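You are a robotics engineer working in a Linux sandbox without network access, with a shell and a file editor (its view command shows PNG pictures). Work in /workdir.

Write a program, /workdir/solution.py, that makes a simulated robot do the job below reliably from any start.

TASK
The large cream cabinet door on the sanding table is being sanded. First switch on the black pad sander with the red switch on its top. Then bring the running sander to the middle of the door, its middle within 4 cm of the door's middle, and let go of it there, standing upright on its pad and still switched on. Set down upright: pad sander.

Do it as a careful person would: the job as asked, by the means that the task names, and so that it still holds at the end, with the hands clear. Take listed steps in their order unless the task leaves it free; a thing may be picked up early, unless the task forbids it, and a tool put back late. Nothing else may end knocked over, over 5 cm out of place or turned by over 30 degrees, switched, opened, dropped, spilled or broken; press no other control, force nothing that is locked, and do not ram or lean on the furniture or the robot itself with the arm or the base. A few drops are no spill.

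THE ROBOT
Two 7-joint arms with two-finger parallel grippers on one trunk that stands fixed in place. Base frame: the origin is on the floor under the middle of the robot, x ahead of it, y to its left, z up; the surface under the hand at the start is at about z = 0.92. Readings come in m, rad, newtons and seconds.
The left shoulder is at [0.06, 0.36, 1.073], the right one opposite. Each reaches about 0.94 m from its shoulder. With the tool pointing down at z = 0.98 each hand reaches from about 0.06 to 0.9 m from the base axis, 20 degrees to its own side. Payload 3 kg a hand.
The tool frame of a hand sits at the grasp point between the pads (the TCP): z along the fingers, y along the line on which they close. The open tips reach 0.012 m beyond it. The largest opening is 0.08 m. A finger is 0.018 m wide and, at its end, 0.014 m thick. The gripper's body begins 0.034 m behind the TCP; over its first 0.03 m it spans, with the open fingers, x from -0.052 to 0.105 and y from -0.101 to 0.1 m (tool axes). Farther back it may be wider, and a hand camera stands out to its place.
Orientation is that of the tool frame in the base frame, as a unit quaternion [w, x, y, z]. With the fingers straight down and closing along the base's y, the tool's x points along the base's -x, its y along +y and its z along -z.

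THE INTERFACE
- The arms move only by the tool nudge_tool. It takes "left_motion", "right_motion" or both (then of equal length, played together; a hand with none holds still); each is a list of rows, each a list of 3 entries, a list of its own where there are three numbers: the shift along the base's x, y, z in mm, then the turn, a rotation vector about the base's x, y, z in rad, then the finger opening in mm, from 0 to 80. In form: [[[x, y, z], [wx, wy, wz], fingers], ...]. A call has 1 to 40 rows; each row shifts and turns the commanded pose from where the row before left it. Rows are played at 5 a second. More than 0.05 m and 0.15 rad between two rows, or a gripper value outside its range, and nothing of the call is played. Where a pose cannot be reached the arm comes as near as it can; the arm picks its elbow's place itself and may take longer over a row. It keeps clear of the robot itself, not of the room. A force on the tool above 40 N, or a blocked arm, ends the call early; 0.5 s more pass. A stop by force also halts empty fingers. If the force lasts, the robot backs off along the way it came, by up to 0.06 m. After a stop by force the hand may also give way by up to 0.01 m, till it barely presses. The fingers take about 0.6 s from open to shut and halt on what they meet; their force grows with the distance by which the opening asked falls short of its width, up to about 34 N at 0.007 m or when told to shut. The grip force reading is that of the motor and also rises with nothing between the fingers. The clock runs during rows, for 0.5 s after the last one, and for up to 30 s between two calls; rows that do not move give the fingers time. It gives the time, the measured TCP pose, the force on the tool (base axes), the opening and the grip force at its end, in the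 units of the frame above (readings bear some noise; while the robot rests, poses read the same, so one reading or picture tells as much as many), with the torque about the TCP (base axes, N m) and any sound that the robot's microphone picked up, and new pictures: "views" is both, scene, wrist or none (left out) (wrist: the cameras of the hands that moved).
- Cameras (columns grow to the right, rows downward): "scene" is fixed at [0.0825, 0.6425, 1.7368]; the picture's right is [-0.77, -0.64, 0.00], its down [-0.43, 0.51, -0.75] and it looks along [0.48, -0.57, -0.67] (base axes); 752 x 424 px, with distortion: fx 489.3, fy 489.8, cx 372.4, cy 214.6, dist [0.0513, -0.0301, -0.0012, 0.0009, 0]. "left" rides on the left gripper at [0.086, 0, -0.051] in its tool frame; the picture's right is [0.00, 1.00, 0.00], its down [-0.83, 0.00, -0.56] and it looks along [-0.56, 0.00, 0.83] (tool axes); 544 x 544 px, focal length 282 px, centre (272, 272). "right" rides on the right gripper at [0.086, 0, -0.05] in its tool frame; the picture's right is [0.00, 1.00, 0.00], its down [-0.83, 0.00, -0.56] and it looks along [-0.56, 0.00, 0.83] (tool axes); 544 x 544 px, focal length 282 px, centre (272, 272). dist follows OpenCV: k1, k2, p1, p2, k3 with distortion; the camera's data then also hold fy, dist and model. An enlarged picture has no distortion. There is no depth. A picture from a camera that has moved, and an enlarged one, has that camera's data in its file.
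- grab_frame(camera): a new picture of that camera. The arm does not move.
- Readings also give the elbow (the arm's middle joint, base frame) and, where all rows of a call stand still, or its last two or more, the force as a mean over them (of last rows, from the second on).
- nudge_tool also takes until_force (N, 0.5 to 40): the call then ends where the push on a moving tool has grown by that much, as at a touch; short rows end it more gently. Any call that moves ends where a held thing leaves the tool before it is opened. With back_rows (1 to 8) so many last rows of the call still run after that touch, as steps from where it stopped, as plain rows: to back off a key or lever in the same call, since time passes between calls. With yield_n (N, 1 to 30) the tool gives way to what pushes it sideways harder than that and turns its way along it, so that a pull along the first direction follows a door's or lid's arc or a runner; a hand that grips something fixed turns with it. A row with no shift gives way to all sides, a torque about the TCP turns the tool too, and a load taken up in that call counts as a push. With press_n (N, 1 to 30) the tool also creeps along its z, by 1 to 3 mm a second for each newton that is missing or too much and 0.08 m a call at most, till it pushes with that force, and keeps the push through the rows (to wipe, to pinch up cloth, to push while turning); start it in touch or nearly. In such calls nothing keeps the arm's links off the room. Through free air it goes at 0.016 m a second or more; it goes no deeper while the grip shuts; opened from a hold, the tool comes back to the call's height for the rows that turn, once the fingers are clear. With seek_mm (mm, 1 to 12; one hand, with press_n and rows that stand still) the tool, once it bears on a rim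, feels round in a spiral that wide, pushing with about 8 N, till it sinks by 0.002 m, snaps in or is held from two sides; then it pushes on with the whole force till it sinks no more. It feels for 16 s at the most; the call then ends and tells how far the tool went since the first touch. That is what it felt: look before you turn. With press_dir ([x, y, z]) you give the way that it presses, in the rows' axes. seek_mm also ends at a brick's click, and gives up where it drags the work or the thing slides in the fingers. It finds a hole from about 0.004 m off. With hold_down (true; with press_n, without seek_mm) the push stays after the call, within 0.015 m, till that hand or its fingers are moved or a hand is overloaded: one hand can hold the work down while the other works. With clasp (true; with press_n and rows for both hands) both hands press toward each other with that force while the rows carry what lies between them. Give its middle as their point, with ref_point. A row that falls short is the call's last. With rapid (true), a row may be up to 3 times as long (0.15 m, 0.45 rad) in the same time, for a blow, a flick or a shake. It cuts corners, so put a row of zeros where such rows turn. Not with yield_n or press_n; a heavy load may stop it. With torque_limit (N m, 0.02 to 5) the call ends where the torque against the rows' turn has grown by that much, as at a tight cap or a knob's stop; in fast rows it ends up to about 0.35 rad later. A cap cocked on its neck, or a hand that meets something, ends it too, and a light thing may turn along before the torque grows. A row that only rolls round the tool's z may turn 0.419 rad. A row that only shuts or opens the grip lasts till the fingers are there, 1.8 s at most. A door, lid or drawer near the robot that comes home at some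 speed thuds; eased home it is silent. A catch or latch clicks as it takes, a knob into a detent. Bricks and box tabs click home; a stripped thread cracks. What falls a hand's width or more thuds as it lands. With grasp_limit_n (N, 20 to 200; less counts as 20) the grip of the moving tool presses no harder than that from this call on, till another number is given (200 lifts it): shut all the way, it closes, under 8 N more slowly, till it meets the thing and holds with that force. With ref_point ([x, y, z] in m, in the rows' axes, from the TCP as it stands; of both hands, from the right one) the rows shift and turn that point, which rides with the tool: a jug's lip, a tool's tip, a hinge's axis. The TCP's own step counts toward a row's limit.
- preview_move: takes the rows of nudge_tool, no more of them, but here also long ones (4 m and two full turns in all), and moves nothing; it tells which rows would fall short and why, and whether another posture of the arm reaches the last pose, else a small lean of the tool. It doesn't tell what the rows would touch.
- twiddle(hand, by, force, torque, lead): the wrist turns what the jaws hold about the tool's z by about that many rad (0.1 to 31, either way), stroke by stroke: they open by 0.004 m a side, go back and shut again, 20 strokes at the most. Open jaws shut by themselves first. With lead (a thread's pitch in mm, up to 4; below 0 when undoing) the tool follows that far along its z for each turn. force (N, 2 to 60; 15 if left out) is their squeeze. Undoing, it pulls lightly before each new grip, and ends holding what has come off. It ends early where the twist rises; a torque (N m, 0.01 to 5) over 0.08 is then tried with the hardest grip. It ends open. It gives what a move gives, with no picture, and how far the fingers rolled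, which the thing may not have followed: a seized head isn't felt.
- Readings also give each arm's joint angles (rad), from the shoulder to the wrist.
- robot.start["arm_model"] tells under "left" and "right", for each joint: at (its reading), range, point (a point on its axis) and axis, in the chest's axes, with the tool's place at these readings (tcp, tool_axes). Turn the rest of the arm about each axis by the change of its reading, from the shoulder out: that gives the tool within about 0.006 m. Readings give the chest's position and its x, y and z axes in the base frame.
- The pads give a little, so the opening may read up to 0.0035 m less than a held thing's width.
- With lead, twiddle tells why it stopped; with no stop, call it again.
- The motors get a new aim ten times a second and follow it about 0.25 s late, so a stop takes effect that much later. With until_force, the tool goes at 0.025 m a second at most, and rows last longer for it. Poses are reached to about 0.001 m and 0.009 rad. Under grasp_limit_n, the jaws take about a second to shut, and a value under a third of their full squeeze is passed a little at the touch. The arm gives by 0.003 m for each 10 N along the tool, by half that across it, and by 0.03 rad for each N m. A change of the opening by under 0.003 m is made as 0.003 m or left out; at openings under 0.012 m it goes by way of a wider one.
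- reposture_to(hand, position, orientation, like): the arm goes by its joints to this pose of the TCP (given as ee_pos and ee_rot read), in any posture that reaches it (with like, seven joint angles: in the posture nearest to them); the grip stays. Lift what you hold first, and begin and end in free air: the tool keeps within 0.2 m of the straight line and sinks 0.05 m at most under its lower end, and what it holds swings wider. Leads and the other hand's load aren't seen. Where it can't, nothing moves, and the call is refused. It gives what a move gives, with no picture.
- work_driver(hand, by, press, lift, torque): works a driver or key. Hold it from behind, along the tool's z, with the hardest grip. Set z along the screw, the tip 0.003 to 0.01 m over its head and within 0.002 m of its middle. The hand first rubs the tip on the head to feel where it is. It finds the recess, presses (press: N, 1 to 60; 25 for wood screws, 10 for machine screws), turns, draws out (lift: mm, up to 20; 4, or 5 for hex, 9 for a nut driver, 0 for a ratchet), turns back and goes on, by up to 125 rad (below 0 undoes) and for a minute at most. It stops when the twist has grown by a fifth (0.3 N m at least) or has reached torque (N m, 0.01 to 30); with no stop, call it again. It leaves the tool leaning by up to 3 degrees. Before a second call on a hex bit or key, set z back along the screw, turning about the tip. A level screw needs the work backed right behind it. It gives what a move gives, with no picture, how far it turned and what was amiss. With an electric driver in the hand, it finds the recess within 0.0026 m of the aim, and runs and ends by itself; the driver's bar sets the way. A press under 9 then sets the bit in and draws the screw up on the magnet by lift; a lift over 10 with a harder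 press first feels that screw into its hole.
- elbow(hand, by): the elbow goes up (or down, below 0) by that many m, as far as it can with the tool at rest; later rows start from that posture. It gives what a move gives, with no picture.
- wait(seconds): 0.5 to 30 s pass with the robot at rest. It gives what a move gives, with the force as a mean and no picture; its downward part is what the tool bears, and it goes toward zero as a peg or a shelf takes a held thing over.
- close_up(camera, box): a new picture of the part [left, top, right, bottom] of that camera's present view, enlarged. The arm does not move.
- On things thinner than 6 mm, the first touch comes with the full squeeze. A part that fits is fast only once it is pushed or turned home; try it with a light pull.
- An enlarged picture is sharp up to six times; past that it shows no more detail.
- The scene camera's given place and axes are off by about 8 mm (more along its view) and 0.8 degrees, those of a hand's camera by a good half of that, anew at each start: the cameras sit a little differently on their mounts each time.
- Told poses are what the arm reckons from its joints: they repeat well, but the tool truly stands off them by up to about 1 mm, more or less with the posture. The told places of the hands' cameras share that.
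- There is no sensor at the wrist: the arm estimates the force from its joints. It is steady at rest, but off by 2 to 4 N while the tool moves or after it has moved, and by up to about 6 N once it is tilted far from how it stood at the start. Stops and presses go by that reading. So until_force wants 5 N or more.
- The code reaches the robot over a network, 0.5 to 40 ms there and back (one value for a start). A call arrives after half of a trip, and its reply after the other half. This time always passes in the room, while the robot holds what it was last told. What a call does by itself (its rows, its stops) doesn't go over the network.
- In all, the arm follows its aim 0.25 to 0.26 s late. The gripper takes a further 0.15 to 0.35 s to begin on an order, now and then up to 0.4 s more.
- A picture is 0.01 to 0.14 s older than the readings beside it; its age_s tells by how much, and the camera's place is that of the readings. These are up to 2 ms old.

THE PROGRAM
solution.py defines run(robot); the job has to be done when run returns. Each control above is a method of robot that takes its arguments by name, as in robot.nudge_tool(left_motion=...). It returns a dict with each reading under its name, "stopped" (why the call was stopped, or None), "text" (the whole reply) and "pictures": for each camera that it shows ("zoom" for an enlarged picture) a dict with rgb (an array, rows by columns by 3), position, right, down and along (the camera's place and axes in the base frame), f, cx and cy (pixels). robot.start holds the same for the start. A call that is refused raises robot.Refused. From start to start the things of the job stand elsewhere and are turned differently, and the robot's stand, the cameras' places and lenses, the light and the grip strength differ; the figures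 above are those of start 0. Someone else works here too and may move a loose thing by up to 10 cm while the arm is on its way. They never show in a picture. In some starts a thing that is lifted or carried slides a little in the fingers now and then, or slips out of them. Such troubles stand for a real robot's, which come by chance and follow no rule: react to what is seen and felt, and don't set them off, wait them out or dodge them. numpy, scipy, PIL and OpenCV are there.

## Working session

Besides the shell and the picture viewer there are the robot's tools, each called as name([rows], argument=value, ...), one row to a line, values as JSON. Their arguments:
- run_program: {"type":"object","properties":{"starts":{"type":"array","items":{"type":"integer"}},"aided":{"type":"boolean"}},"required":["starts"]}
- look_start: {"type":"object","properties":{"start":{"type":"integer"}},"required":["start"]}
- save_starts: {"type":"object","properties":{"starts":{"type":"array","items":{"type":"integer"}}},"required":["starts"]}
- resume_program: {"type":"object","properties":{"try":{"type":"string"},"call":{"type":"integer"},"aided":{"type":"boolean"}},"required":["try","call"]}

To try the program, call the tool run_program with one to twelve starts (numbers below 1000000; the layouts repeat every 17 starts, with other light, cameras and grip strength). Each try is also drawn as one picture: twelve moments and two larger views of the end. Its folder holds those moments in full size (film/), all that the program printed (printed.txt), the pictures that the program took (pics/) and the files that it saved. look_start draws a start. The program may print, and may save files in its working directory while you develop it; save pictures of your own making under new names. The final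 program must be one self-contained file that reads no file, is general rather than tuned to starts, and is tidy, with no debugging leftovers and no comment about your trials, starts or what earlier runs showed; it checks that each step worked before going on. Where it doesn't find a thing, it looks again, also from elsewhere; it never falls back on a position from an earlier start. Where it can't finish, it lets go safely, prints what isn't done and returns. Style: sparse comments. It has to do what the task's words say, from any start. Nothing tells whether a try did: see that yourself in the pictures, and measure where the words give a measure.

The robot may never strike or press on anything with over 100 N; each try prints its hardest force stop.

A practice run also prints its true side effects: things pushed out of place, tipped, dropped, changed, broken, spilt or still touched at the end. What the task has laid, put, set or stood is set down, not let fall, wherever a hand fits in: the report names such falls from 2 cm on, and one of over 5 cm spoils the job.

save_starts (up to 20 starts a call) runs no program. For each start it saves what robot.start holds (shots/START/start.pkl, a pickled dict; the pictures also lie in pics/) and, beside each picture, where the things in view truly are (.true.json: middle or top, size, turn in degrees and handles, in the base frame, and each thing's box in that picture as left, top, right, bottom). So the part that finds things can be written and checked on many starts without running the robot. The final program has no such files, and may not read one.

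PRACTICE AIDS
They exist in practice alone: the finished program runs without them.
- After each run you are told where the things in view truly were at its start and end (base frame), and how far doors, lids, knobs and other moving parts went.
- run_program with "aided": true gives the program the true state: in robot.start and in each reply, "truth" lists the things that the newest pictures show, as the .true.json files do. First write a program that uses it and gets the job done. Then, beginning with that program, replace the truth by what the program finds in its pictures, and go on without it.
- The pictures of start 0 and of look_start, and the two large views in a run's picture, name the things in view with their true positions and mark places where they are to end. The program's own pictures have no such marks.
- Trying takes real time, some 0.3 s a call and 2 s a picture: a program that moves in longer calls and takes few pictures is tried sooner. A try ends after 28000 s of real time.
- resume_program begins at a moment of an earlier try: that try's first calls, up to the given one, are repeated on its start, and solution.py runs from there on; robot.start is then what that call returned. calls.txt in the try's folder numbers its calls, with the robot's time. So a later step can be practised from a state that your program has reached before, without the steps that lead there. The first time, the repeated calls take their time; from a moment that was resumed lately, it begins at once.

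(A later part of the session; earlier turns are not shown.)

View /workdir/tmp/m_left.png

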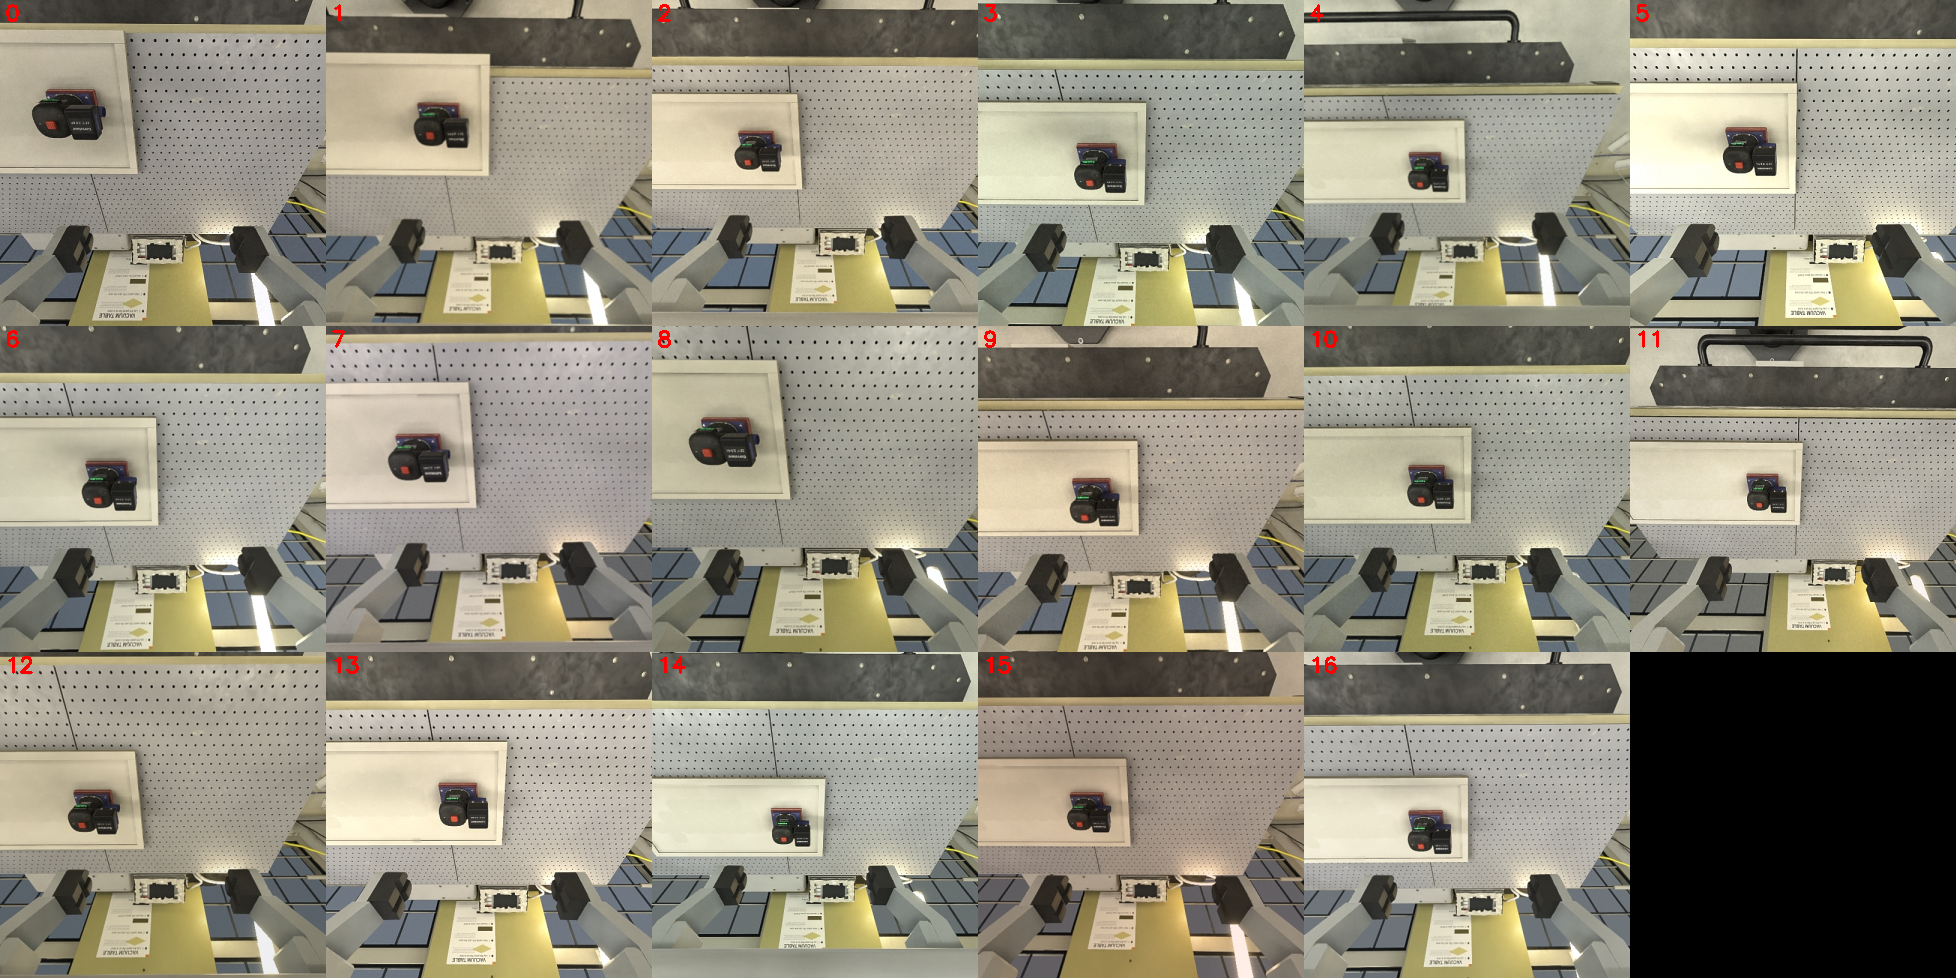

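View /workdir/tmp/m_right.png

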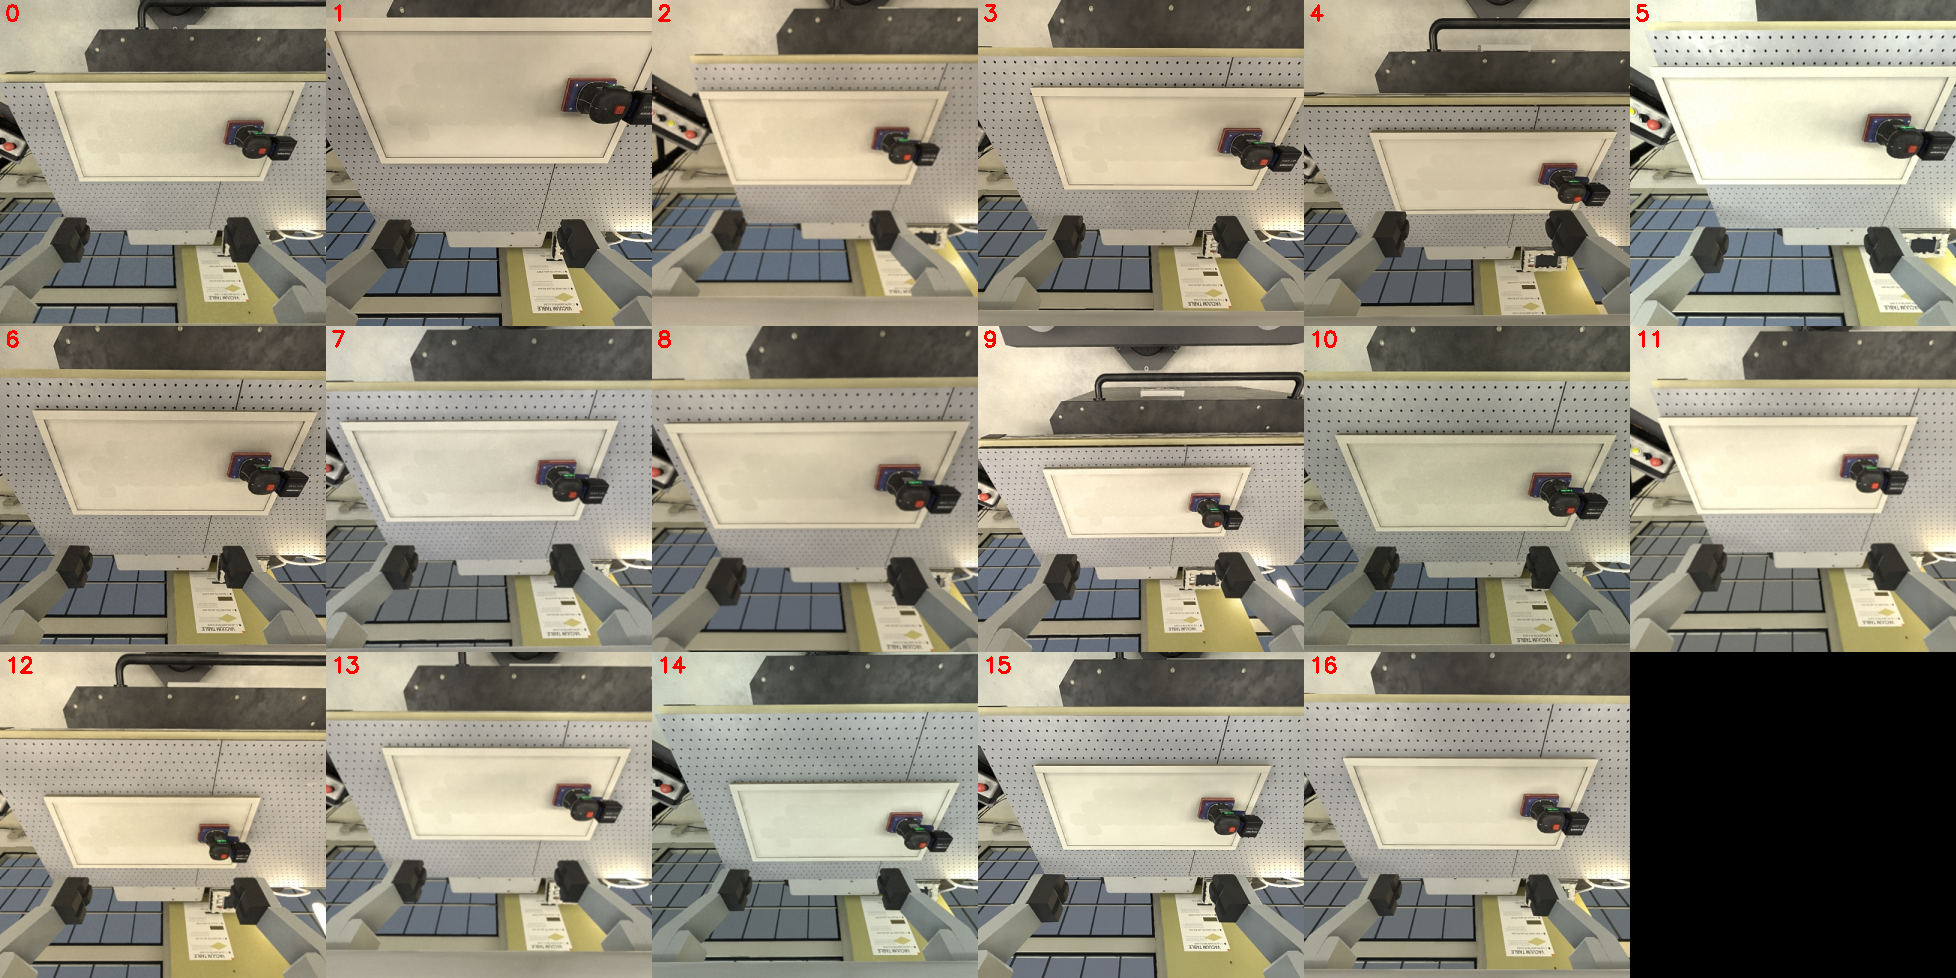

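View /workdir/tmp/z.png

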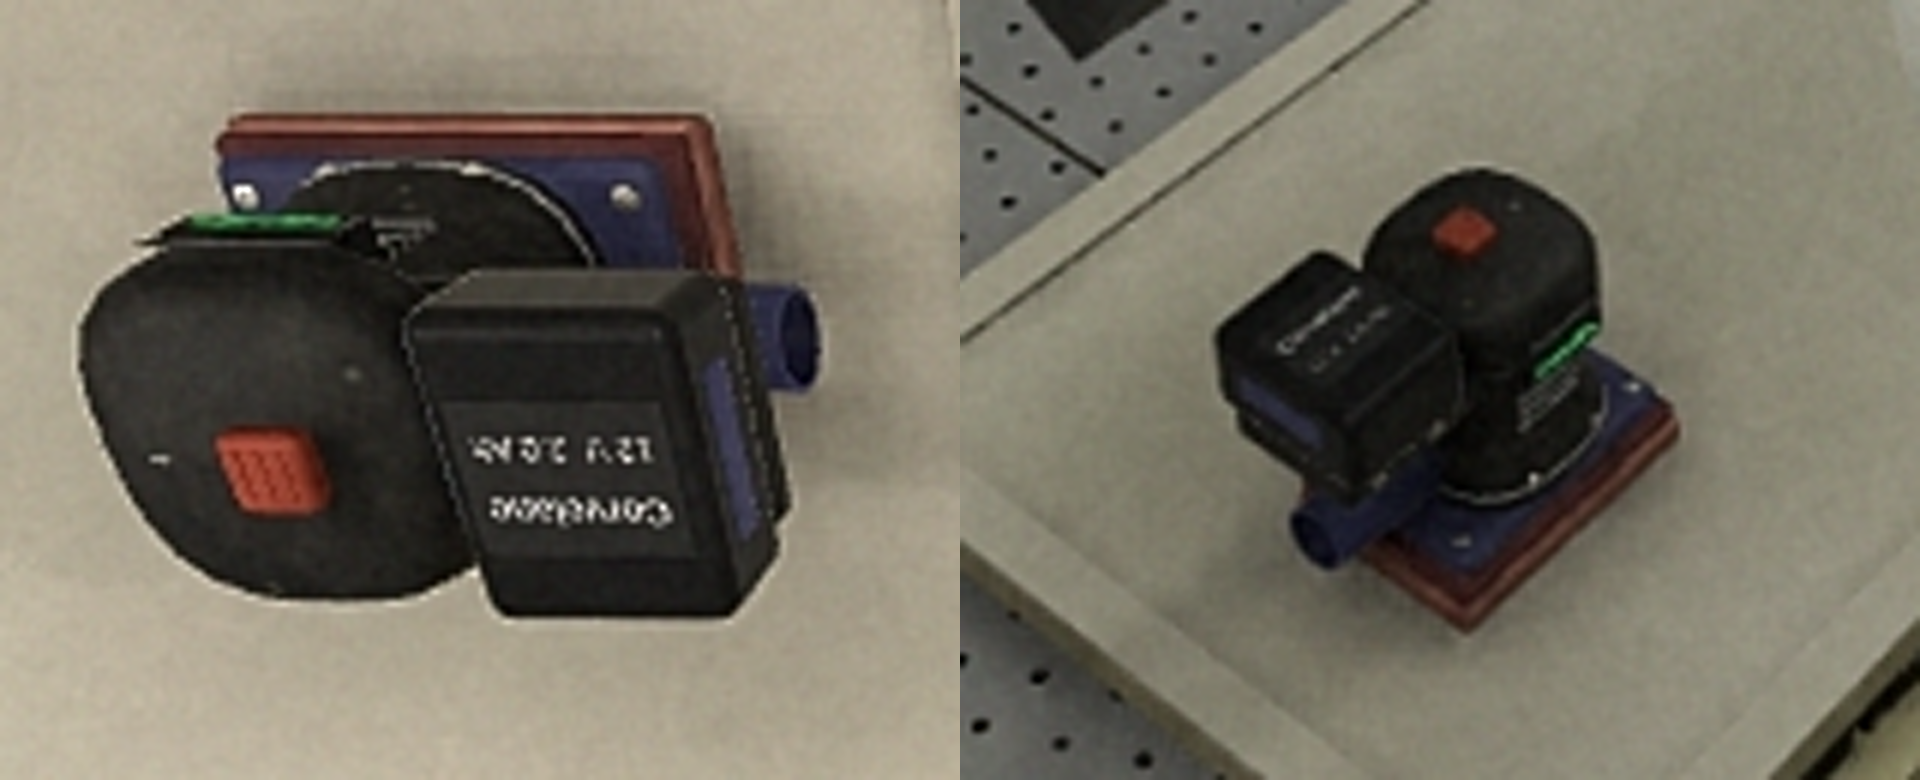

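```bash
cd /workdir; cat > tmp/base.py <<'EOF'
import numpy as np, cv2, pickle
from scipy.spatial.transform import Rotation as Rot

DOWN = np.diag([-1.0, 1.0, -1.0])
def rz(a): return Rot.from_rotvec([0,0,a]).as_matrix()
def pose(r, hand):
    w,x,y,z = r[hand+'_ee_rot']
    return np.array(r[hand+'_ee_pos'],float), Rot.from_quat([x,y,z,w]).as_matrix()
class Arm:
    def __init__(s, robot, hand):
        s.robot, s.hand = robot, hand
        s.r = robot.start
        s.p, s.R = pose(s.r, hand)
        s.g = 80
    def rows(s, p, R, g, step=0.04, turn=0.14):
        d = np.array(p)-s.p
        w = Rot.from_matrix(R@s.R.T).as_rotvec()
        n = int(max(1,np.ceil(np.linalg.norm(d)/step), np.ceil(np.linalg.norm(w)/turn)))
        return [[(d/n*1000).tolist(), (w/n).tolist(), float(g)] for _ in range(n)]
    def go(s, p=None, R=None, g=None, step=0.04, turn=0.14, hold=0, **kw):
        p = s.p if p is None else np.array(p,float); R = s.R if R is None else R; g = s.g if g is None else g
        rows = s.rows(p,R,g,step,turn) + [[[0,0,0],[0,0,0],float(g)]]*hold
        s.r = s.robot.nudge_tool(**{s.hand+'_motion':rows}, **kw)
        s.g = g
        if s.r['stopped']:
            s.p, s.R = pose(s.r, s.hand)
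        else:
            s.p, s.R = p, R
        h=s.hand
        print(h,'go',np.round(p,4),'->',s.r[h+'_ee_pos'],s.r[h+'_ee_rot'],'F',s.r[h+'_contact_force'],'T',s.r[h+'_torque'],'w',s.r[h+'_gripper_width'],s.r[h+'_grip_force'],'stop',s.r['stopped'], 'J', s.r[h+'_joint angles'])
        extra=[l for l in s.r['text'].split('\n') if not l.startswith(('left_','right_','chest','t:'))]
        if extra: print('    ',extra)
        return s.r
def thing(r,name):
    for t in r['truth']:
        if t['name']==name: return t
EOF
cat tmp/base.py > solution.py; cat >> solution.py <<'EOF'
def run(robot):
    print(robot.start.keys(), robot.start['truth'])
    L = Arm(robot,'left')
    sw = np.array(thing(robot.start,'sander switch')['centre'])
    out=[]
    def shot(tag):
        r=robot.grab_frame(camera='left'); out.append((tag,r['pictures']['left']))
    L.go(sw+[0,0,0.12], DOWN); shot('a')
    L.go(sw+[0,0,0.12], rz(-np.pi/2)@DOWN); shot('b')
    L.go(sw+[0,0,0.04], rz(-np.pi/2)@DOWN); shot('c')
    L.go(sw+[0,0,0.12], DOWN)
    L.go(sw+[-0.12,0,0.10], DOWN)
    Rt=Rot.from_rotvec([0,-0.6,0]).as_matrix()@DOWN
    L.go(sw+[-0.10,0,0.04], Rt); shot('d')
    r=robot.close_up(camera='left', box=[150,100,400,350]); out.append(('dz',r['pictures']['zoom']))
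    L.go(sw+[-0.10,0,0.12], DOWN)
    L.go(sw+[0,0,0.12], DOWN)
    L.go(sw+[0,-0.12,0.12], rz(np.pi/2)@DOWN); shot('e')
    L.go(sw+[0,-0.10,0.04], rz(np.pi/2)@Rt); shot('f')
    pickle.dump(out,open('views.pkl','wb'))
EOF
```

```text
(no output)
```

run_program(starts=[3], aided=true)

```text
start 3: the program ran to its end; ended at 19 s after 17 calls; force stops 0; side effects: none; picture: runs/002_start3/film.png
truly, at the start (base frame, m): sander switch middle [0.62, 0.188, 1.062], slid to 0.0 (shut 0.0, open 0.01); pad sander middle [0.62, 0.198, 0.997], turned -90.0 degrees; large cabinet door middle [0.65, -0.048, 0.93], turned -90.0 degrees; sander battery middle [0.62, 0.246, 1.05], turned -90.0 degrees
truly, at the end (base frame, m): sander switch middle [0.62, 0.188, 1.062], slid to 0.0 (shut 0.0, open 0.01); pad sander middle [0.62, 0.198, 0.997], turned -90.0 degrees; large cabinet door middle [0.65, -0.048, 0.93], turned -90.0 degrees; sander battery middle [0.62, 0.246, 1.05], turned -90.0 degrees
truly, parts that move: sander switch slides from 0 (shut) to 10 (open) mm: 0 at the start, 0 to 0 on the way, 0 at the end
ts allow a turn about the tool's z of: [3.84, -1.745]"]
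left go [0.62  0.188 1.182] -> [0.6203, 0.1883, 1.1825] [-0.002, 0.707, 0.707, 0.001] F [0.9, 0.7, -2.4] T [-0.02, 0.09, -0.13] w 0.0799 0.1 stop None J [0.049, 0.077, 0.26, 1.688, -0.023, 1.382, -1.258]
     ["left joints allow a turn about the tool's z of: [2.269, -3.316]"]
left go [0.62  0.188 1.102] -> [0.6196, 0.1888, 1.1028] [-0.002, 0.706, 0.708, 0.001] F [1.0, 0.9, 1.5] T [-0.09, 0.02, -0.05] w 0.0799 0.0 stop None J [0.051, 0.096, 0.257, 1.869, -0.03, 1.182, -1.25]
     ["left joints allow a turn about the tool's z of: [2.269, -3.316]"]
left go [0.62  0.188 1.182] -> [0.6196, 0.1883, 1.183] [0.003, 0.001, 1.0, 0.0] F [0.6, 0.8, -2.5] T [-0.02, 0.1, -0.13] w 0.0799 0.0 stop None J [0.101, 0.068, 0.204, 1.698, -0.016, 1.37, 0.307]
     ["left joints allow a turn about the tool's z of: [3.84, -1.745]"]
left go [0.5   0.188 1.162] -> [0.5, 0.1882, 1.1623] [0.003, 0.002, 1.0, 0.0] F [2.1, 0.5, -0.5] T [0.08, 0.19, -0.25] w 0.0799 0.1 stop None J [0.129, -0.29, 0.218, 2.142, 0.061, 1.278, 0.316]
     ["left joints allow a turn about the tool's z of: [4.014, -1.745]"]
left go [0.52  0.188 1.102] -> [0.5203, 0.1888, 1.1031] [0.294, -0.002, 0.956, -0.001] F [2.5, 0.3, 1.3] T [0.07, 0.19, 0.07] w 0.0799 0.1 stop None J [0.019, -0.435, 0.358, 2.618, -0.18, 0.382, 0.541]
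     ["left joints allow a turn about the tool's z of: [4.712, -2.443]"]
left go [0.52  0.188 1.182] -> [0.5196, 0.1886, 1.183] [0.003, 0.002, 1.0, 0.0] F [-0.2, 0.2, -1.8] T [-0.04, -0.06, -0.09] w 0.0799 0.0 stop None J [0.12, -0.234, 0.213, 2.037, 0.049, 1.33, 0.312]
     ["left joints allow a turn about the tool's z of: [4.014, -1.745]"]
left go [0.62  0.188 1.182] -> [0.6196, 0.189, 1.183] [0.0, 0.002, 1.0, 0.0] F [-1.5, 2.0, -1.1] T [-0.2, -0.07, -0.12] w 0.0799 0.0 stop None J [0.101, 0.073, 0.202, 1.691, -0.016, 1.379, 0.304]
     ["left joints allow a turn about the tool's z of: [3.84, -1.745]"]
left go [0.62  0.068 1.182] -> [0.6197, 0.0678, 1.1837] [0.001, 0.708, -0.706, 0.0] F [1.2, 3.2, -0.6] T [-0.32, 0.19, -0.04] w 0.0799 0.1 stop None J [0.307, 0.234, 0.201, 1.48, -0.044, 1.435, 2.08]
     ["left joints allow a turn about the tool's z of: [5.76, 0.0]"]
left go [0.62  0.088 1.102] -> [0.6198, 0.0884, 1.1031] [-0.206, 0.677, -0.675, -0.208] F [1.2, -1.5, -1.1] T [0.19, 0.1, -0.08] w 0.0799 0.0 stop None J [1.1, 0.501, -0.644, 1.424, -0.229, 1.595, 2.075]
     ["left joints allow a turn about the tool's z of: [5.934, 0.0]"]
```

```bash
cd /workdir; ls -R runs/002_start3; cat runs/002_start3/calls.txt; head -c 2500 runs/002_start3/printed.txt; python3 -c "
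import pickle,numpy as np
from PIL import Image
o=pickle.load(open('runs/002_start3/views.pkl','rb'))
ims=[p['rgb'] for t,p in o if t!='dz']
Image.fromarray(np.vstack([np.hstack(ims[:3]),np.hstack(ims[3:6])])).save('tmp/z.png')
for t,p in o: print(t,p['rgb'].shape,{k:v for k,v in p.items() if k!='rgb'})
"
```

```text
runs/002_start3:
calls.txt
film
film.png
pics
printed.txt
solution.py
views.pkl

runs/002_start3/film:
00_0s.png
01_0s.png
02_6s.png
03_6s.png
04_6s.png
05_12s.png
06_12s.png
07_18s.png
08_18s.png
09_18s.png
10_19s.png
11_19s.png

runs/002_start3/pics:
000_left.json
000_left.png
000_right.json
000_right.png
000_scene.json
000_scene.png
002_left.json
002_left.png
004_left.json
004_left.png
007_left.json
007_left.png
012_left.json
012_left.png
013_zoom.json
013_zoom.png
018_left.json
018_left.png
020_left.json
020_left.png
1 2.0 s nudge_tool
2 2.0 s grab_frame
3 4.9 s nudge_tool
4 4.9 s grab_frame
5 5.8 s nudge_tool
6 5.9 s grab_frame
7 8.8 s nudge_tool
8 10.1 s nudge_tool
9 11.6 s nudge_tool
10 11.6 s grab_frame
11 11.7 s close_up
12 13.3 s nudge_tool
13 14.4 s nudge_tool
14 17.6 s nudge_tool
15 17.6 s grab_frame
16 19.2 s nudge_tool
17 19.2 s grab_frame
dict_keys(['stopped', 'text', 't', 'left_ee_pos', 'left_ee_rot', 'left_contact_force', 'left_torque', 'left_gripper_width', 'left_grip_force', 'left_joint angles', 'left_elbow', 'right_ee_pos', 'right_ee_rot', 'right_contact_force', 'right_torque', 'right_gripper_width', 'right_grip_force', 'right_joint angles', 'right_elbow', 'chest position', 'chest axes', 'truth', 'pictures', 'arm_model']) [{'name': 'sander switch', 'centre': [0.62, 0.188, 1.062], 'handles': [[0.62, 0.188, 1.066]], 'moves': 'slides', 'axis': [0.0, -1.0, 0.0], 'now': 0.0, 'shut_open': [0.0, 0.01]}, {'name': 'pad sander', 'centre': [0.62, 0.198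, 0.997], 'size': [0.144, 0.08, 0.123], 'yaw': -90.0, 'tilt': 0, 'foot_top_z': [0.936, 1.059]}, {'name': 'large cabinet door', 'centre': [0.65, -0.048, 0.93], 'size': [0.735, 0.362, 0.021], 'yaw': -90.0, 'tilt': 0, 'foot_top_z': [0.92, 0.941]}, {'name': 'sander battery', 'centre': [0.62, 0.246, 1.05], 'size': [0.05, 0.062, 0.034], 'yaw': -90.0, 'tilt': 0, 'foot_top_z': [1.033, 1.067]}]
left go [0.62  0.188 1.182] -> [0.6192, 0.1876, 1.1832] [-0.001, 0.001, 1.0, 0.001] F [0.7, 1.8, -0.8] T [-0.11, -0.04, -0.15] w 0.0799 0.1 stop None J [0.087, 0.075, 0.22, 1.689, -0.017, 1.381, 0.309]
     ["left joints allow a turn about the tool's z of: [3.84, -1.745]"]
left go [0.62  0.188 1.182] -> [0.6203, 0.1883, 1.1825] [-0.002, 0.707, 0.707, 0.001] F [0.9, 0.7, -2.4] T [-0.02, 0.09, -0.13] w 0.0799 0.1 stop None J [0.049, 0.077, 0.26, 1.688, -0.023, 1.382, -1.258]
     ["left joints allow a turn about the tool's z of: [2.269, -3.316]"]
left go [0.62  0.188 1.102] -> [0.6196, 0.1888, 1.1028] [-0.002, 0.706, 0.708, 0.001] F [1.0, 0.9, 1.5] T [-0.09, 0.02, -0.05] w 0.0799 0.0 stop None J [0.051, 0.096, 0.257, 1.869, -0.03, 1.182, -1.25]
     ["left joints allow a turn about the tool's z of: [2.269, -3.316]"]
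left go [0.62  0.188 1.182] -> [0.6196, 0.1883, 1.183] [0.003, 0.001, 1.0, 0.0] F [0.6, 0.8, -2.5] T [-0.02, 0.1, -0.13] w 0.0799 0.0 stop None J [0.101, 0.068, 0.204, 1.698, -0.016, 1.37, 0.307]
     ["left joints allow a turn about the tool's z of: [3.84, -1.745]"]
left go [0.5   0.188 1.162] -> [0.5, 0.1882, 1.1623] [0.003, 0.002, 1.0, 0.0] F [2.1, 0.5, -0.5] T [0.08, 0.19, -0.25] w 0.0799 0.1 stop None J [0.129, -0.29, 0.218, 2.142, 0.061, 1.278, 0.316]
     ["left joints allow a turn about the tool's z of: [4.014, -1.745]"]
left go [0.52  0.188 1.102] -> [0.5203, 0.1888, 1.1031] [0.294, -0.002, 0.956, -0.001] F [2.5, 0.3, 1.3] T [0.07, 0.19, 0.07] w 0.0a (544, 544, 3) {'position': array([0.5334, 0.1883, 1.2343]), 'right': array([5.e-04, 1.e+00, 2.e-03]), 'down': array([ 0.828 , -0.0015,  0.5606]), 'along': array([ 0.5606,  0.0015, -0.8281]), 'f': 282.3, 'cx': 272.0, 'cy': 272.0, 'age_s': 0.052}
b (544, 544, 3) {'position': array([0.6206, 0.2748, 1.2339]), 'right': array([ 1.0e+00,  2.0e-04, -3.2e-03]), 'down': array([ 0.002 , -0.8292,  0.5589]), 'along': array([-0.0025, -0.5589, -0.8292]), 'f': 282.3, 'cx': 272.0, 'cy': 272.0, 'age_s': 0.049}
c (544, 544, 3) {'position': array([0.6197, 0.2752, 1.1539]), 'right': array([ 1.    ,  0.0039, -0.0032]), 'down': array([ 0.005 , -0.8293,  0.5587]), 'along': array([-4.000e-04, -5.588e-01, -8.293e-01]), 'f': 282.3, 'cx': 272.0, 'cy': 272.0, 'age_s': 0.02}
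d (544, 544, 3) {'position': array([0.4207, 0.1886, 1.097 ]), 'right': array([-0.0052,  1.    , -0.0012]), 'down': array([0.3695, 0.0031, 0.9292]), 'along': array([ 0.9292,  0.0043, -0.3695]), 'f': 282.3, 'cx': 272.0, 'cy': 272.0, 'age_s': 0.038}
dz (544, 544, 3) {'position': array([0.4207, 0.1886, 1.097 ]), 'right': array([-0.0051,  1.    , -0.0011]), 'down': array([0.3695, 0.003 , 0.9292]), 'along': array([ 0.9292,  0.0042, -0.3695]), 'f': 614.4, 'cx': 265.5, 'cy': 374.3, 'age_s': 0.025}
e (544, 544, 3) {'position': array([ 0.6206, -0.0179,  1.2348]), 'right': array([-1.    , -0.0022,  0.0041]), 'down': array([4.000e-04, 8.270e-01, 5.622e-01]), 'along': array([-0.0047,  0.5622, -0.827 ]), 'f': 282.3, 'cx': 272.0, 'cy': 272.0, 'age_s': 0.049}
f (544, 544, 3) {'position': array([ 0.6201, -0.011 ,  1.0969]), 'right': array([-1.    , -0.0042,  0.0026]), 'down': array([9.000e-04, 3.680e-01, 9.298e-01]), 'along': array([-0.0049,  0.9297, -0.368 ]), 'f': 282.3, 'cx': 272.0, 'cy': 272.0, 'age_s': 0.034}
```

View /workdir/tmp/z.png

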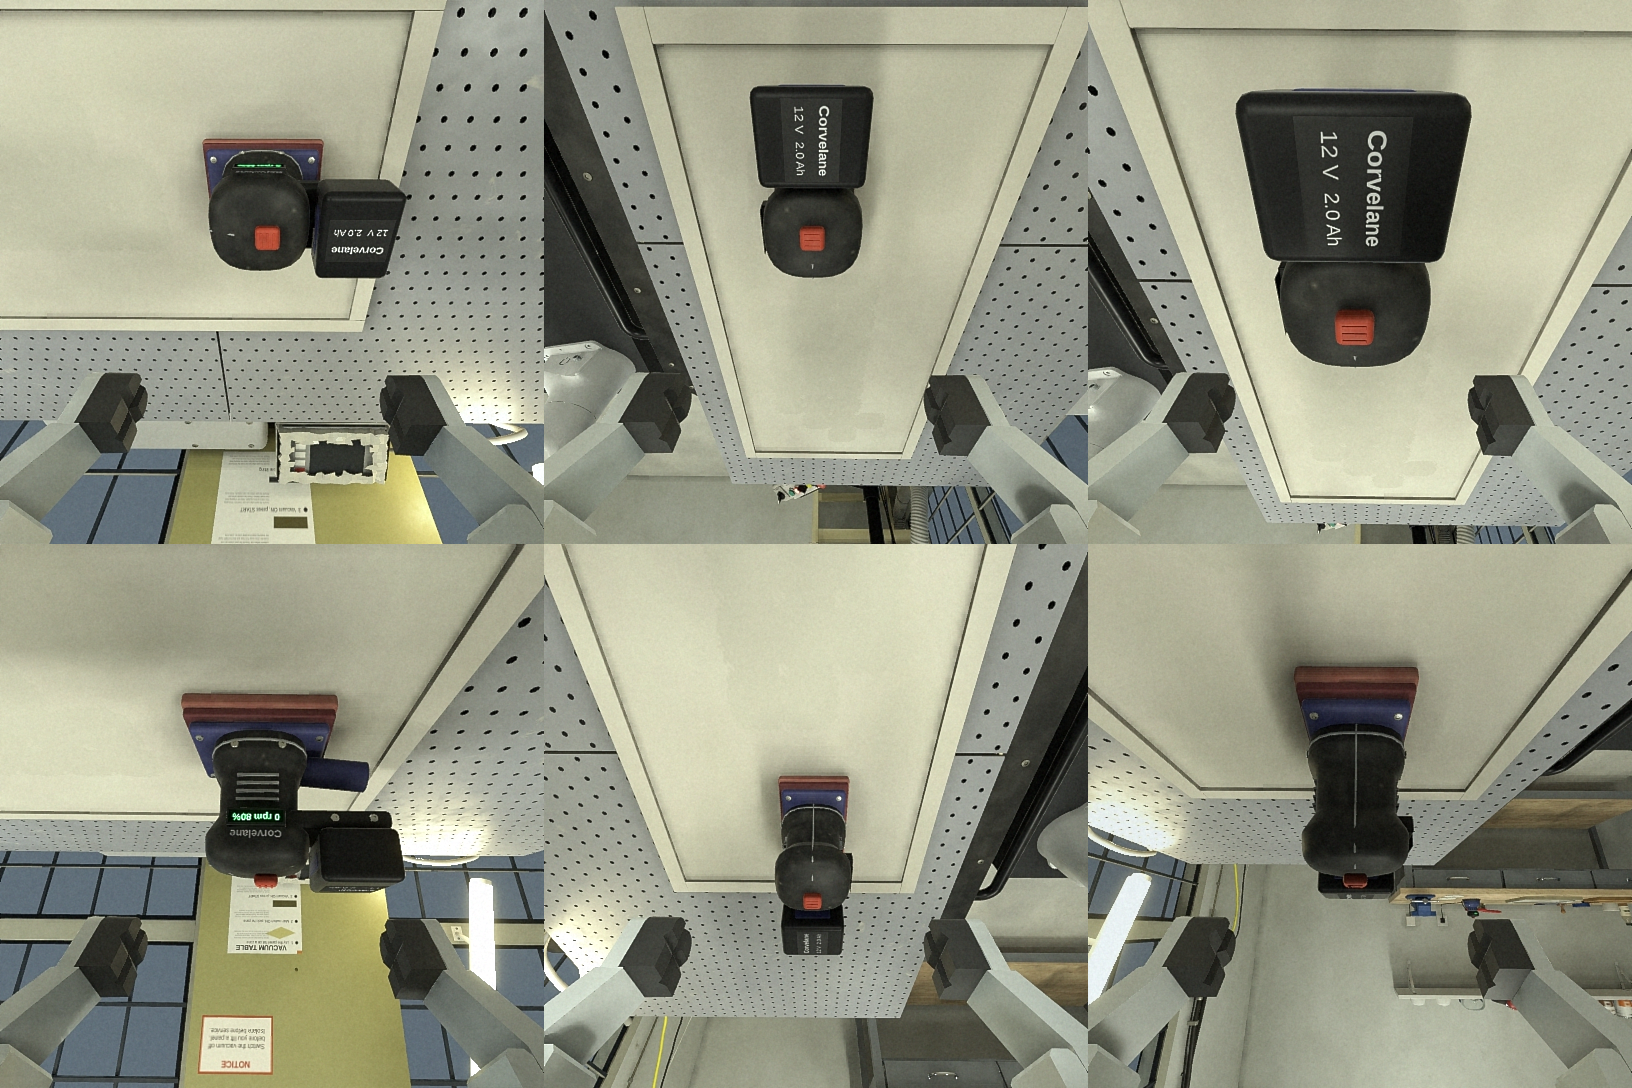

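```bash
cd /workdir; cat > tmp/rect.py <<'EOF'
import pickle,numpy as np,cv2
from PIL import Image
def proj(p,P):
    d=P-p['position']; z=d@p['along']
    return np.stack([p['cx']+p['f']*(d@p['right'])/z, p['cy']+p['f']*(d@p['down'])/z],-1)
def plane(p,o,u,v,ur,vr,res=0.00025,grid=0.01,gamma=0.6):
    U,V=np.meshgrid(np.arange(ur[0],ur[1],res),np.arange(vr[1],vr[0],-res))
    P=np.array(o)+U[...,None]*np.array(u)+V[...,None]*np.array(v)
    q=proj(p,P).astype(np.float32)
    im=cv2.remap(p['rgb'],q[...,0],q[...,1],cv2.INTER_CUBIC)
    im=(255*(im/255.)**gamma).astype(np.uint8)
    ov=im.copy()
    for a in np.arange(np.ceil(ur[0]/grid)*grid,ur[1],grid):
        x=int((a-ur[0])/res); cv2.line(ov,(x,0),(x,im.shape[0]),(0,255,255),1); cv2.putText(im,f'{a*1000:.0f}',(x-10,12),0,.4,(255,0,0),1)
    for a in np.arange(np.ceil(vr[0]/grid)*grid,vr[1],grid):
        y=int((vr[1]-a)/res); cv2.line(ov,(0,y),(im.shape[1],y),(0,255,255),1); cv2.putText(im,f'{a*1000:.0f}',(0,y),0,.4,(255,0,0),1)
    return cv2.addWeighted(im,.8,ov,.2,0)
if __name__=='__main__':
    o=dict(pickle.load(open('runs/002_start3/views.pkl','rb')))
    a=plane(o['dz'],[0.62,0.188,0],[0,1,0],[0,0,1],(-.07,.10),(.92,1.09))
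    b=plane(o['f'],[0.62,0.182,0],[1,0,0],[0,0,1],(-.06,.06),(.92,1.09))
    c=plane(o['a'],[0.62,0.188,1.064],[0,1,0],[1,0,0],(-.06,.10),(-.085,.085))
    h=min(x.shape[0] for x in (a,b,c))
    Image.fromarray(np.hstack([x[:h] for x in (a,b,c)])).save('tmp/z.png')
EOF
python3 tmp/rect.py
```

```text
(no output)
```

View /workdir/tmp/z.png

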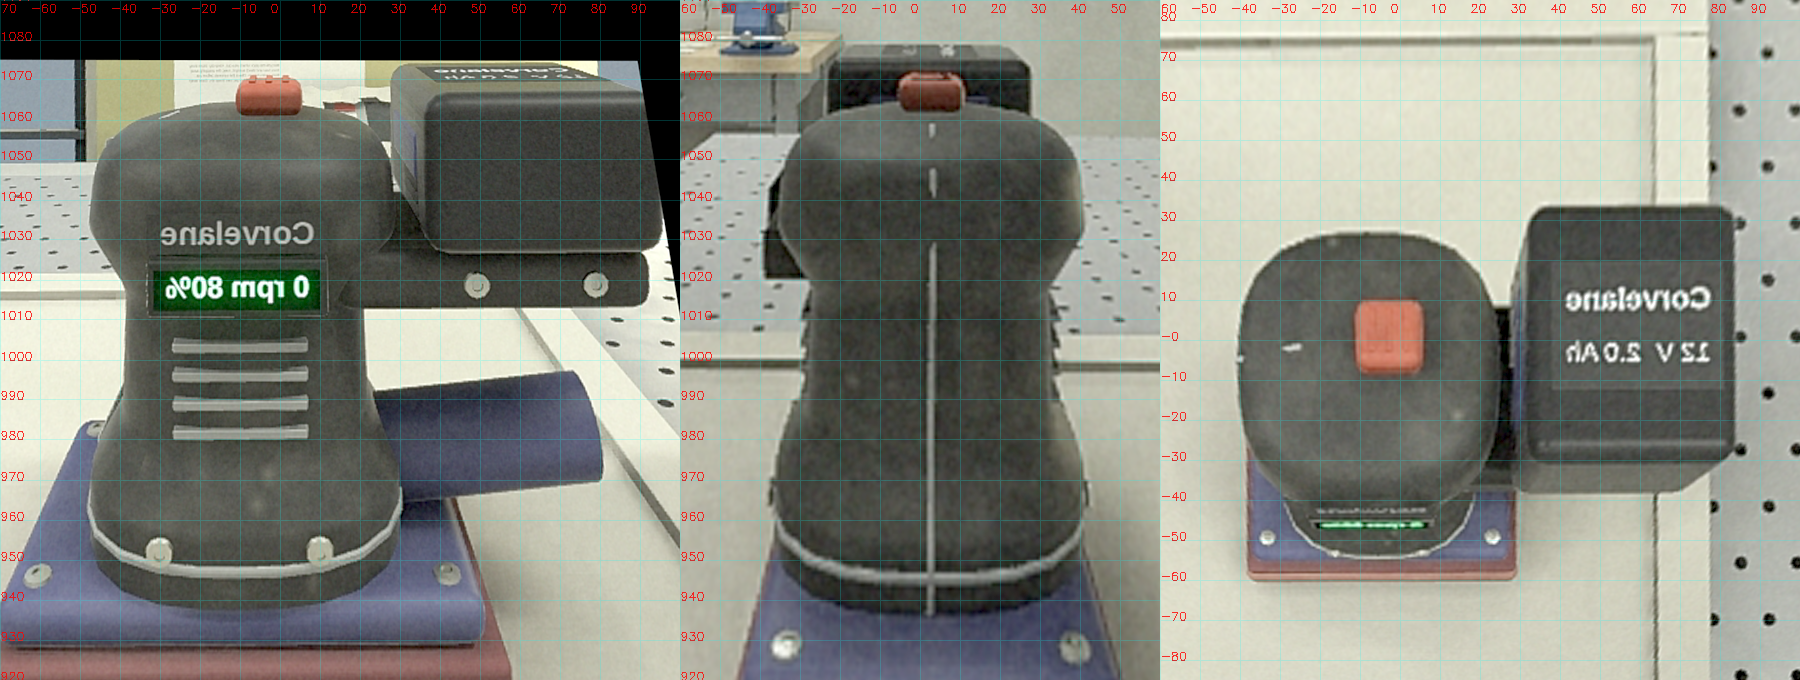

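```bash
cd /workdir; sed -i "s/, 'J', s.r\[h+'_joint angles'\])/)/; s/if not l.startswith(('left_','right_','chest','t:'))/if not l.startswith(('left_','right_','chest','t:','left joints','right joints'))/" tmp/base.py; cat tmp/base.py > solution.py; cat >> solution.py <<'EOF'
def tr(robot,cam='left'):
    r=robot.grab_frame(camera=cam)
    print('   TRUTH',r['t'],[(t['name'],t['centre'],t.get('now'),t.get('yaw'),t.get('tilt')) for t in r['truth'] if 'door' not in t['name'] and 'batt' not in t['name']])
def run(robot):
    L = Arm(robot,'left')
    sw = np.array(thing(robot.start,'sander switch')['centre'])
    R=rz(-np.pi/2)@DOWN
    L.go(sw+[0,-0.005,0.05], R, g=0, hold=3); tr(robot)
    L.go(sw+[0,-0.005,0.03], R, hold=3)
    # touch the top of the switch
    L.go(sw+[0,-0.005,0.005], R, step=0.001, until_force=5); tr(robot)
    z=L.p[2]
    L.go(L.p+[0,0,0.015], hold=2)
    L.go([sw[0],sw[1]+0.0205,z+0.015], hold=2)
    L.go([sw[0],sw[1]+0.0205,z-0.004], step=0.002, until_force=6); tr(robot)
    for i in range(9):
        L.go(L.p+[0,-0.002,0], hold=2); tr(robot)
    L.go(L.p+[0,0.002,0.0], hold=2)
    L.go(L.p+[0,0,0.05], hold=2); tr(robot)
    for i in range(3):
        r=robot.wait(seconds=3); print(r['text'][-200:]); tr(robot)
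EOF
```

```text
(no output)
```

run_program(starts=[3], aided=true)

```text
start 3: the program crashed; ended at 4 s after 2 calls; force stops 0; side effects: none; picture: runs/003_start3/film.png
truly, at the start (base frame, m): sander switch middle [0.62, 0.188, 1.062], slid to 0.0 (shut 0.0, open 0.01); pad sander middle [0.62, 0.198, 0.997], turned -90.0 degrees; large cabinet door middle [0.65, -0.048, 0.93], turned -90.0 degrees; sander battery middle [0.62, 0.246, 1.05], turned -90.0 degrees
truly, at the end (base frame, m): sander switch middle [0.62, 0.188, 1.062], slid to 0.0 (shut 0.0, open 0.01); pad sander middle [0.62, 0.198, 0.997], turned -90.0 degrees; large cabinet door middle [0.65, -0.048, 0.93], turned -90.0 degrees; sander battery middle [0.62, 0.246, 1.05], turned -90.0 degrees
truly, parts that move: sander switch slides from 0 (shut) to 10 (open) mm: 0 at the start, 0 to 0 on the way, 0 at the end
left go [0.62  0.183 1.112] -> [0.6193, 0.1832, 1.1124] [0.002, 0.707, 0.707, -0.001] F [1.7, 0.9, -1.5] T [-0.07, 0.15, -0.22] w 0.0 31.1 stop None
Traceback (most recent call last):
  File "solution.py", line 44, in run
    L.go(sw+[0,-0.005,0.05], R, g=0, hold=3); tr(robot)
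                                              ~~^^^^^^^
  File "solution.py", line 39, in tr
    print('   TRUTH',r['t'],[(t['name'],t['centre'],t.get('now'),t.get('yaw'),t.get('tilt')) for t in r['truth'] if 'door' not in t['name'] and 'batt' not in t['name']])
                     ~^^^^^
KeyError: 't'
```

```bash
cd /workdir; cat $(ls -d runs/* | tail -1)/printed.txt
```

```text
left go [0.62  0.183 1.112] -> [0.6193, 0.1832, 1.1124] [0.002, 0.707, 0.707, -0.001] F [1.7, 0.9, -1.5] T [-0.07, 0.15, -0.22] w 0.0 31.1 stop None
Traceback (most recent call last):
  File "solution.py", line 44, in run
    L.go(sw+[0,-0.005,0.05], R, g=0, hold=3); tr(robot)
                                              ~~^^^^^^^
  File "solution.py", line 39, in tr
    print('   TRUTH',r['t'],[(t['name'],t['centre'],t.get('now'),t.get('yaw'),t.get('tilt')) for t in r['truth'] if 'door' not in t['name'] and 'batt' not in t['name']])
                     ~^^^^^
KeyError: 't'
```

```bash
cd /workdir; sed -i "s/r\['t'\],\[/[k for k in r if k not in ('truth','pictures','text','stopped')],[/" solution.py
```

```text
(no output)
```

run_program(starts=[3], aided=true)

```text
start 3: the program ran to its end; ended at 37 s after 36 calls; force stops 0; side effects: none; picture: runs/004_start3/film.png
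truly, at the start (base frame, m): sander switch middle [0.62, 0.188, 1.062], slid to 0.0 (shut 0.0, open 0.01); pad sander middle [0.62, 0.198, 0.997], turned -90.0 degrees; large cabinet door middle [0.65, -0.048, 0.93], turned -90.0 degrees; sander battery middle [0.62, 0.246, 1.05], turned -90.0 degrees
truly, at the end (base frame, m): sander switch middle [0.62, 0.175, 1.062], slid to 0.01 (shut 0.0, open 0.01); pad sander middle [0.62, 0.195, 0.997], turned -90.0 degrees; large cabinet door middle [0.65, -0.048, 0.93], turned -90.0 degrees; sander battery middle [0.62, 0.243, 1.05], turned -90.0 degrees
truly, parts that move: sander switch slides from 0 (shut) to 10 (open) mm: 0 at the start, 0 to 10 on the way, 10 at the end
0.707, 0.707, -0.001] F [0.0, 3.0, -0.9] T [-0.15, 0.16, -0.2] w 0.0 30.7 stop None
   TRUTH ['taken'] [('sander switch', [0.62, 0.181, 1.062], 0.0073, None, None), ('pad sander', [0.62, 0.198, 0.997], None, -90.0, 0)]
left go [0.62   0.1945 1.0751] -> [0.6204, 0.1946, 1.0749] [0.002, 0.707, 0.707, -0.001] F [0.1, 2.1, -0.5] T [0.08, 0.11, -0.15] w 0.0 31.0 stop None
   TRUTH ['taken'] [('sander switch', [0.62, 0.178, 1.062], 0.0096, None, None), ('pad sander', [0.62, 0.198, 0.997], None, -90.0, 0)]
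left go [0.62   0.1925 1.0751] -> [0.6206, 0.1935, 1.0752] [0.001, 0.706, 0.708, 0.0] F [0.4, 3.1, 0.1] T [0.11, 0.16, -0.1] w 0.0 31.4 stop None
   TRUTH ['taken'] [('sander switch', [0.62, 0.177, 1.062], 0.01, None, None), ('pad sander', [0.62, 0.197, 0.997], None, -90.0, 0)]
left go [0.62   0.1905 1.0751] -> [0.6202, 0.1915, 1.0754] [0.002, 0.706, 0.708, -0.001] F [1.8, 3.6, 0.0] T [-0.07, 0.17, -0.19] w 0.0 30.3 stop None
   TRUTH ['taken'] [('sander switch', [0.62, 0.175, 1.062], 0.01, None, None), ('pad sander', [0.62, 0.195, 0.997], None, -90.0, 0)]
left go [0.62   0.1925 1.0751] -> [0.6207, 0.193, 1.0754] [0.002, 0.706, 0.708, -0.001] F [2.0, -0.1, -0.2] T [0.0, 0.17, -0.08] w 0.0 30.9 stop None
left go [0.62   0.1925 1.1251] -> [0.62, 0.1931, 1.125] [0.002, 0.706, 0.708, -0.001] F [0.3, 0.3, 0.2] T [0.07, 0.01, -0.13] w 0.0 31.3 stop None
   TRUTH ['taken'] [('sander switch', [0.62, 0.175, 1.062], 0.01, None, None), ('pad sander', [0.62, 0.195, 0.997], None, -90.0, 0)]
ngles: [0.408, -0.14, 0.11, 1.456, 0.017, 1.822, 0.522]
right_elbow: [0.0899, -0.3369, 1.3971]
chest position: [0.0001, -0.0001, 1.0731]
chest axes: [[1.0, 0.0, 0.0], [0.0, 1.0, 0.0], [0.0, 0.0, 1.0]]
   TRUTH ['taken'] [('sander switch', [0.62, 0.175, 1.062], 0.01, None, None), ('pad sander', [0.62, 0.195, 0.997], None, -90.0, 0)]
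ngles: [0.408, -0.14, 0.11, 1.456, 0.017, 1.822, 0.522]
right_elbow: [0.0899, -0.3369, 1.3971]
chest position: [0.0001, -0.0001, 1.0731]
chest axes: [[1.0, 0.0, 0.0], [0.0, 1.0, 0.0], [0.0, 0.0, 1.0]]
   TRUTH ['taken'] [('sander switch', [0.62, 0.175, 1.062], 0.01, None, None), ('pad sander', [0.62, 0.195, 0.997], None, -90.0, 0)]
ngles: [0.408, -0.14, 0.11, 1.456, 0.017, 1.822, 0.522]
right_elbow: [0.0899, -0.3369, 1.3971]
chest position: [0.0001, -0.0001, 1.0731]
chest axes: [[1.0, 0.0, 0.0], [0.0, 1.0, 0.0], [0.0, 0.0, 1.0]]
   TRUTH ['taken'] [('sander switch', [0.62, 0.175, 1.062], 0.01, None, None), ('pad sander', [0.62, 0.195, 0.997], None, -90.0, 0)]
```

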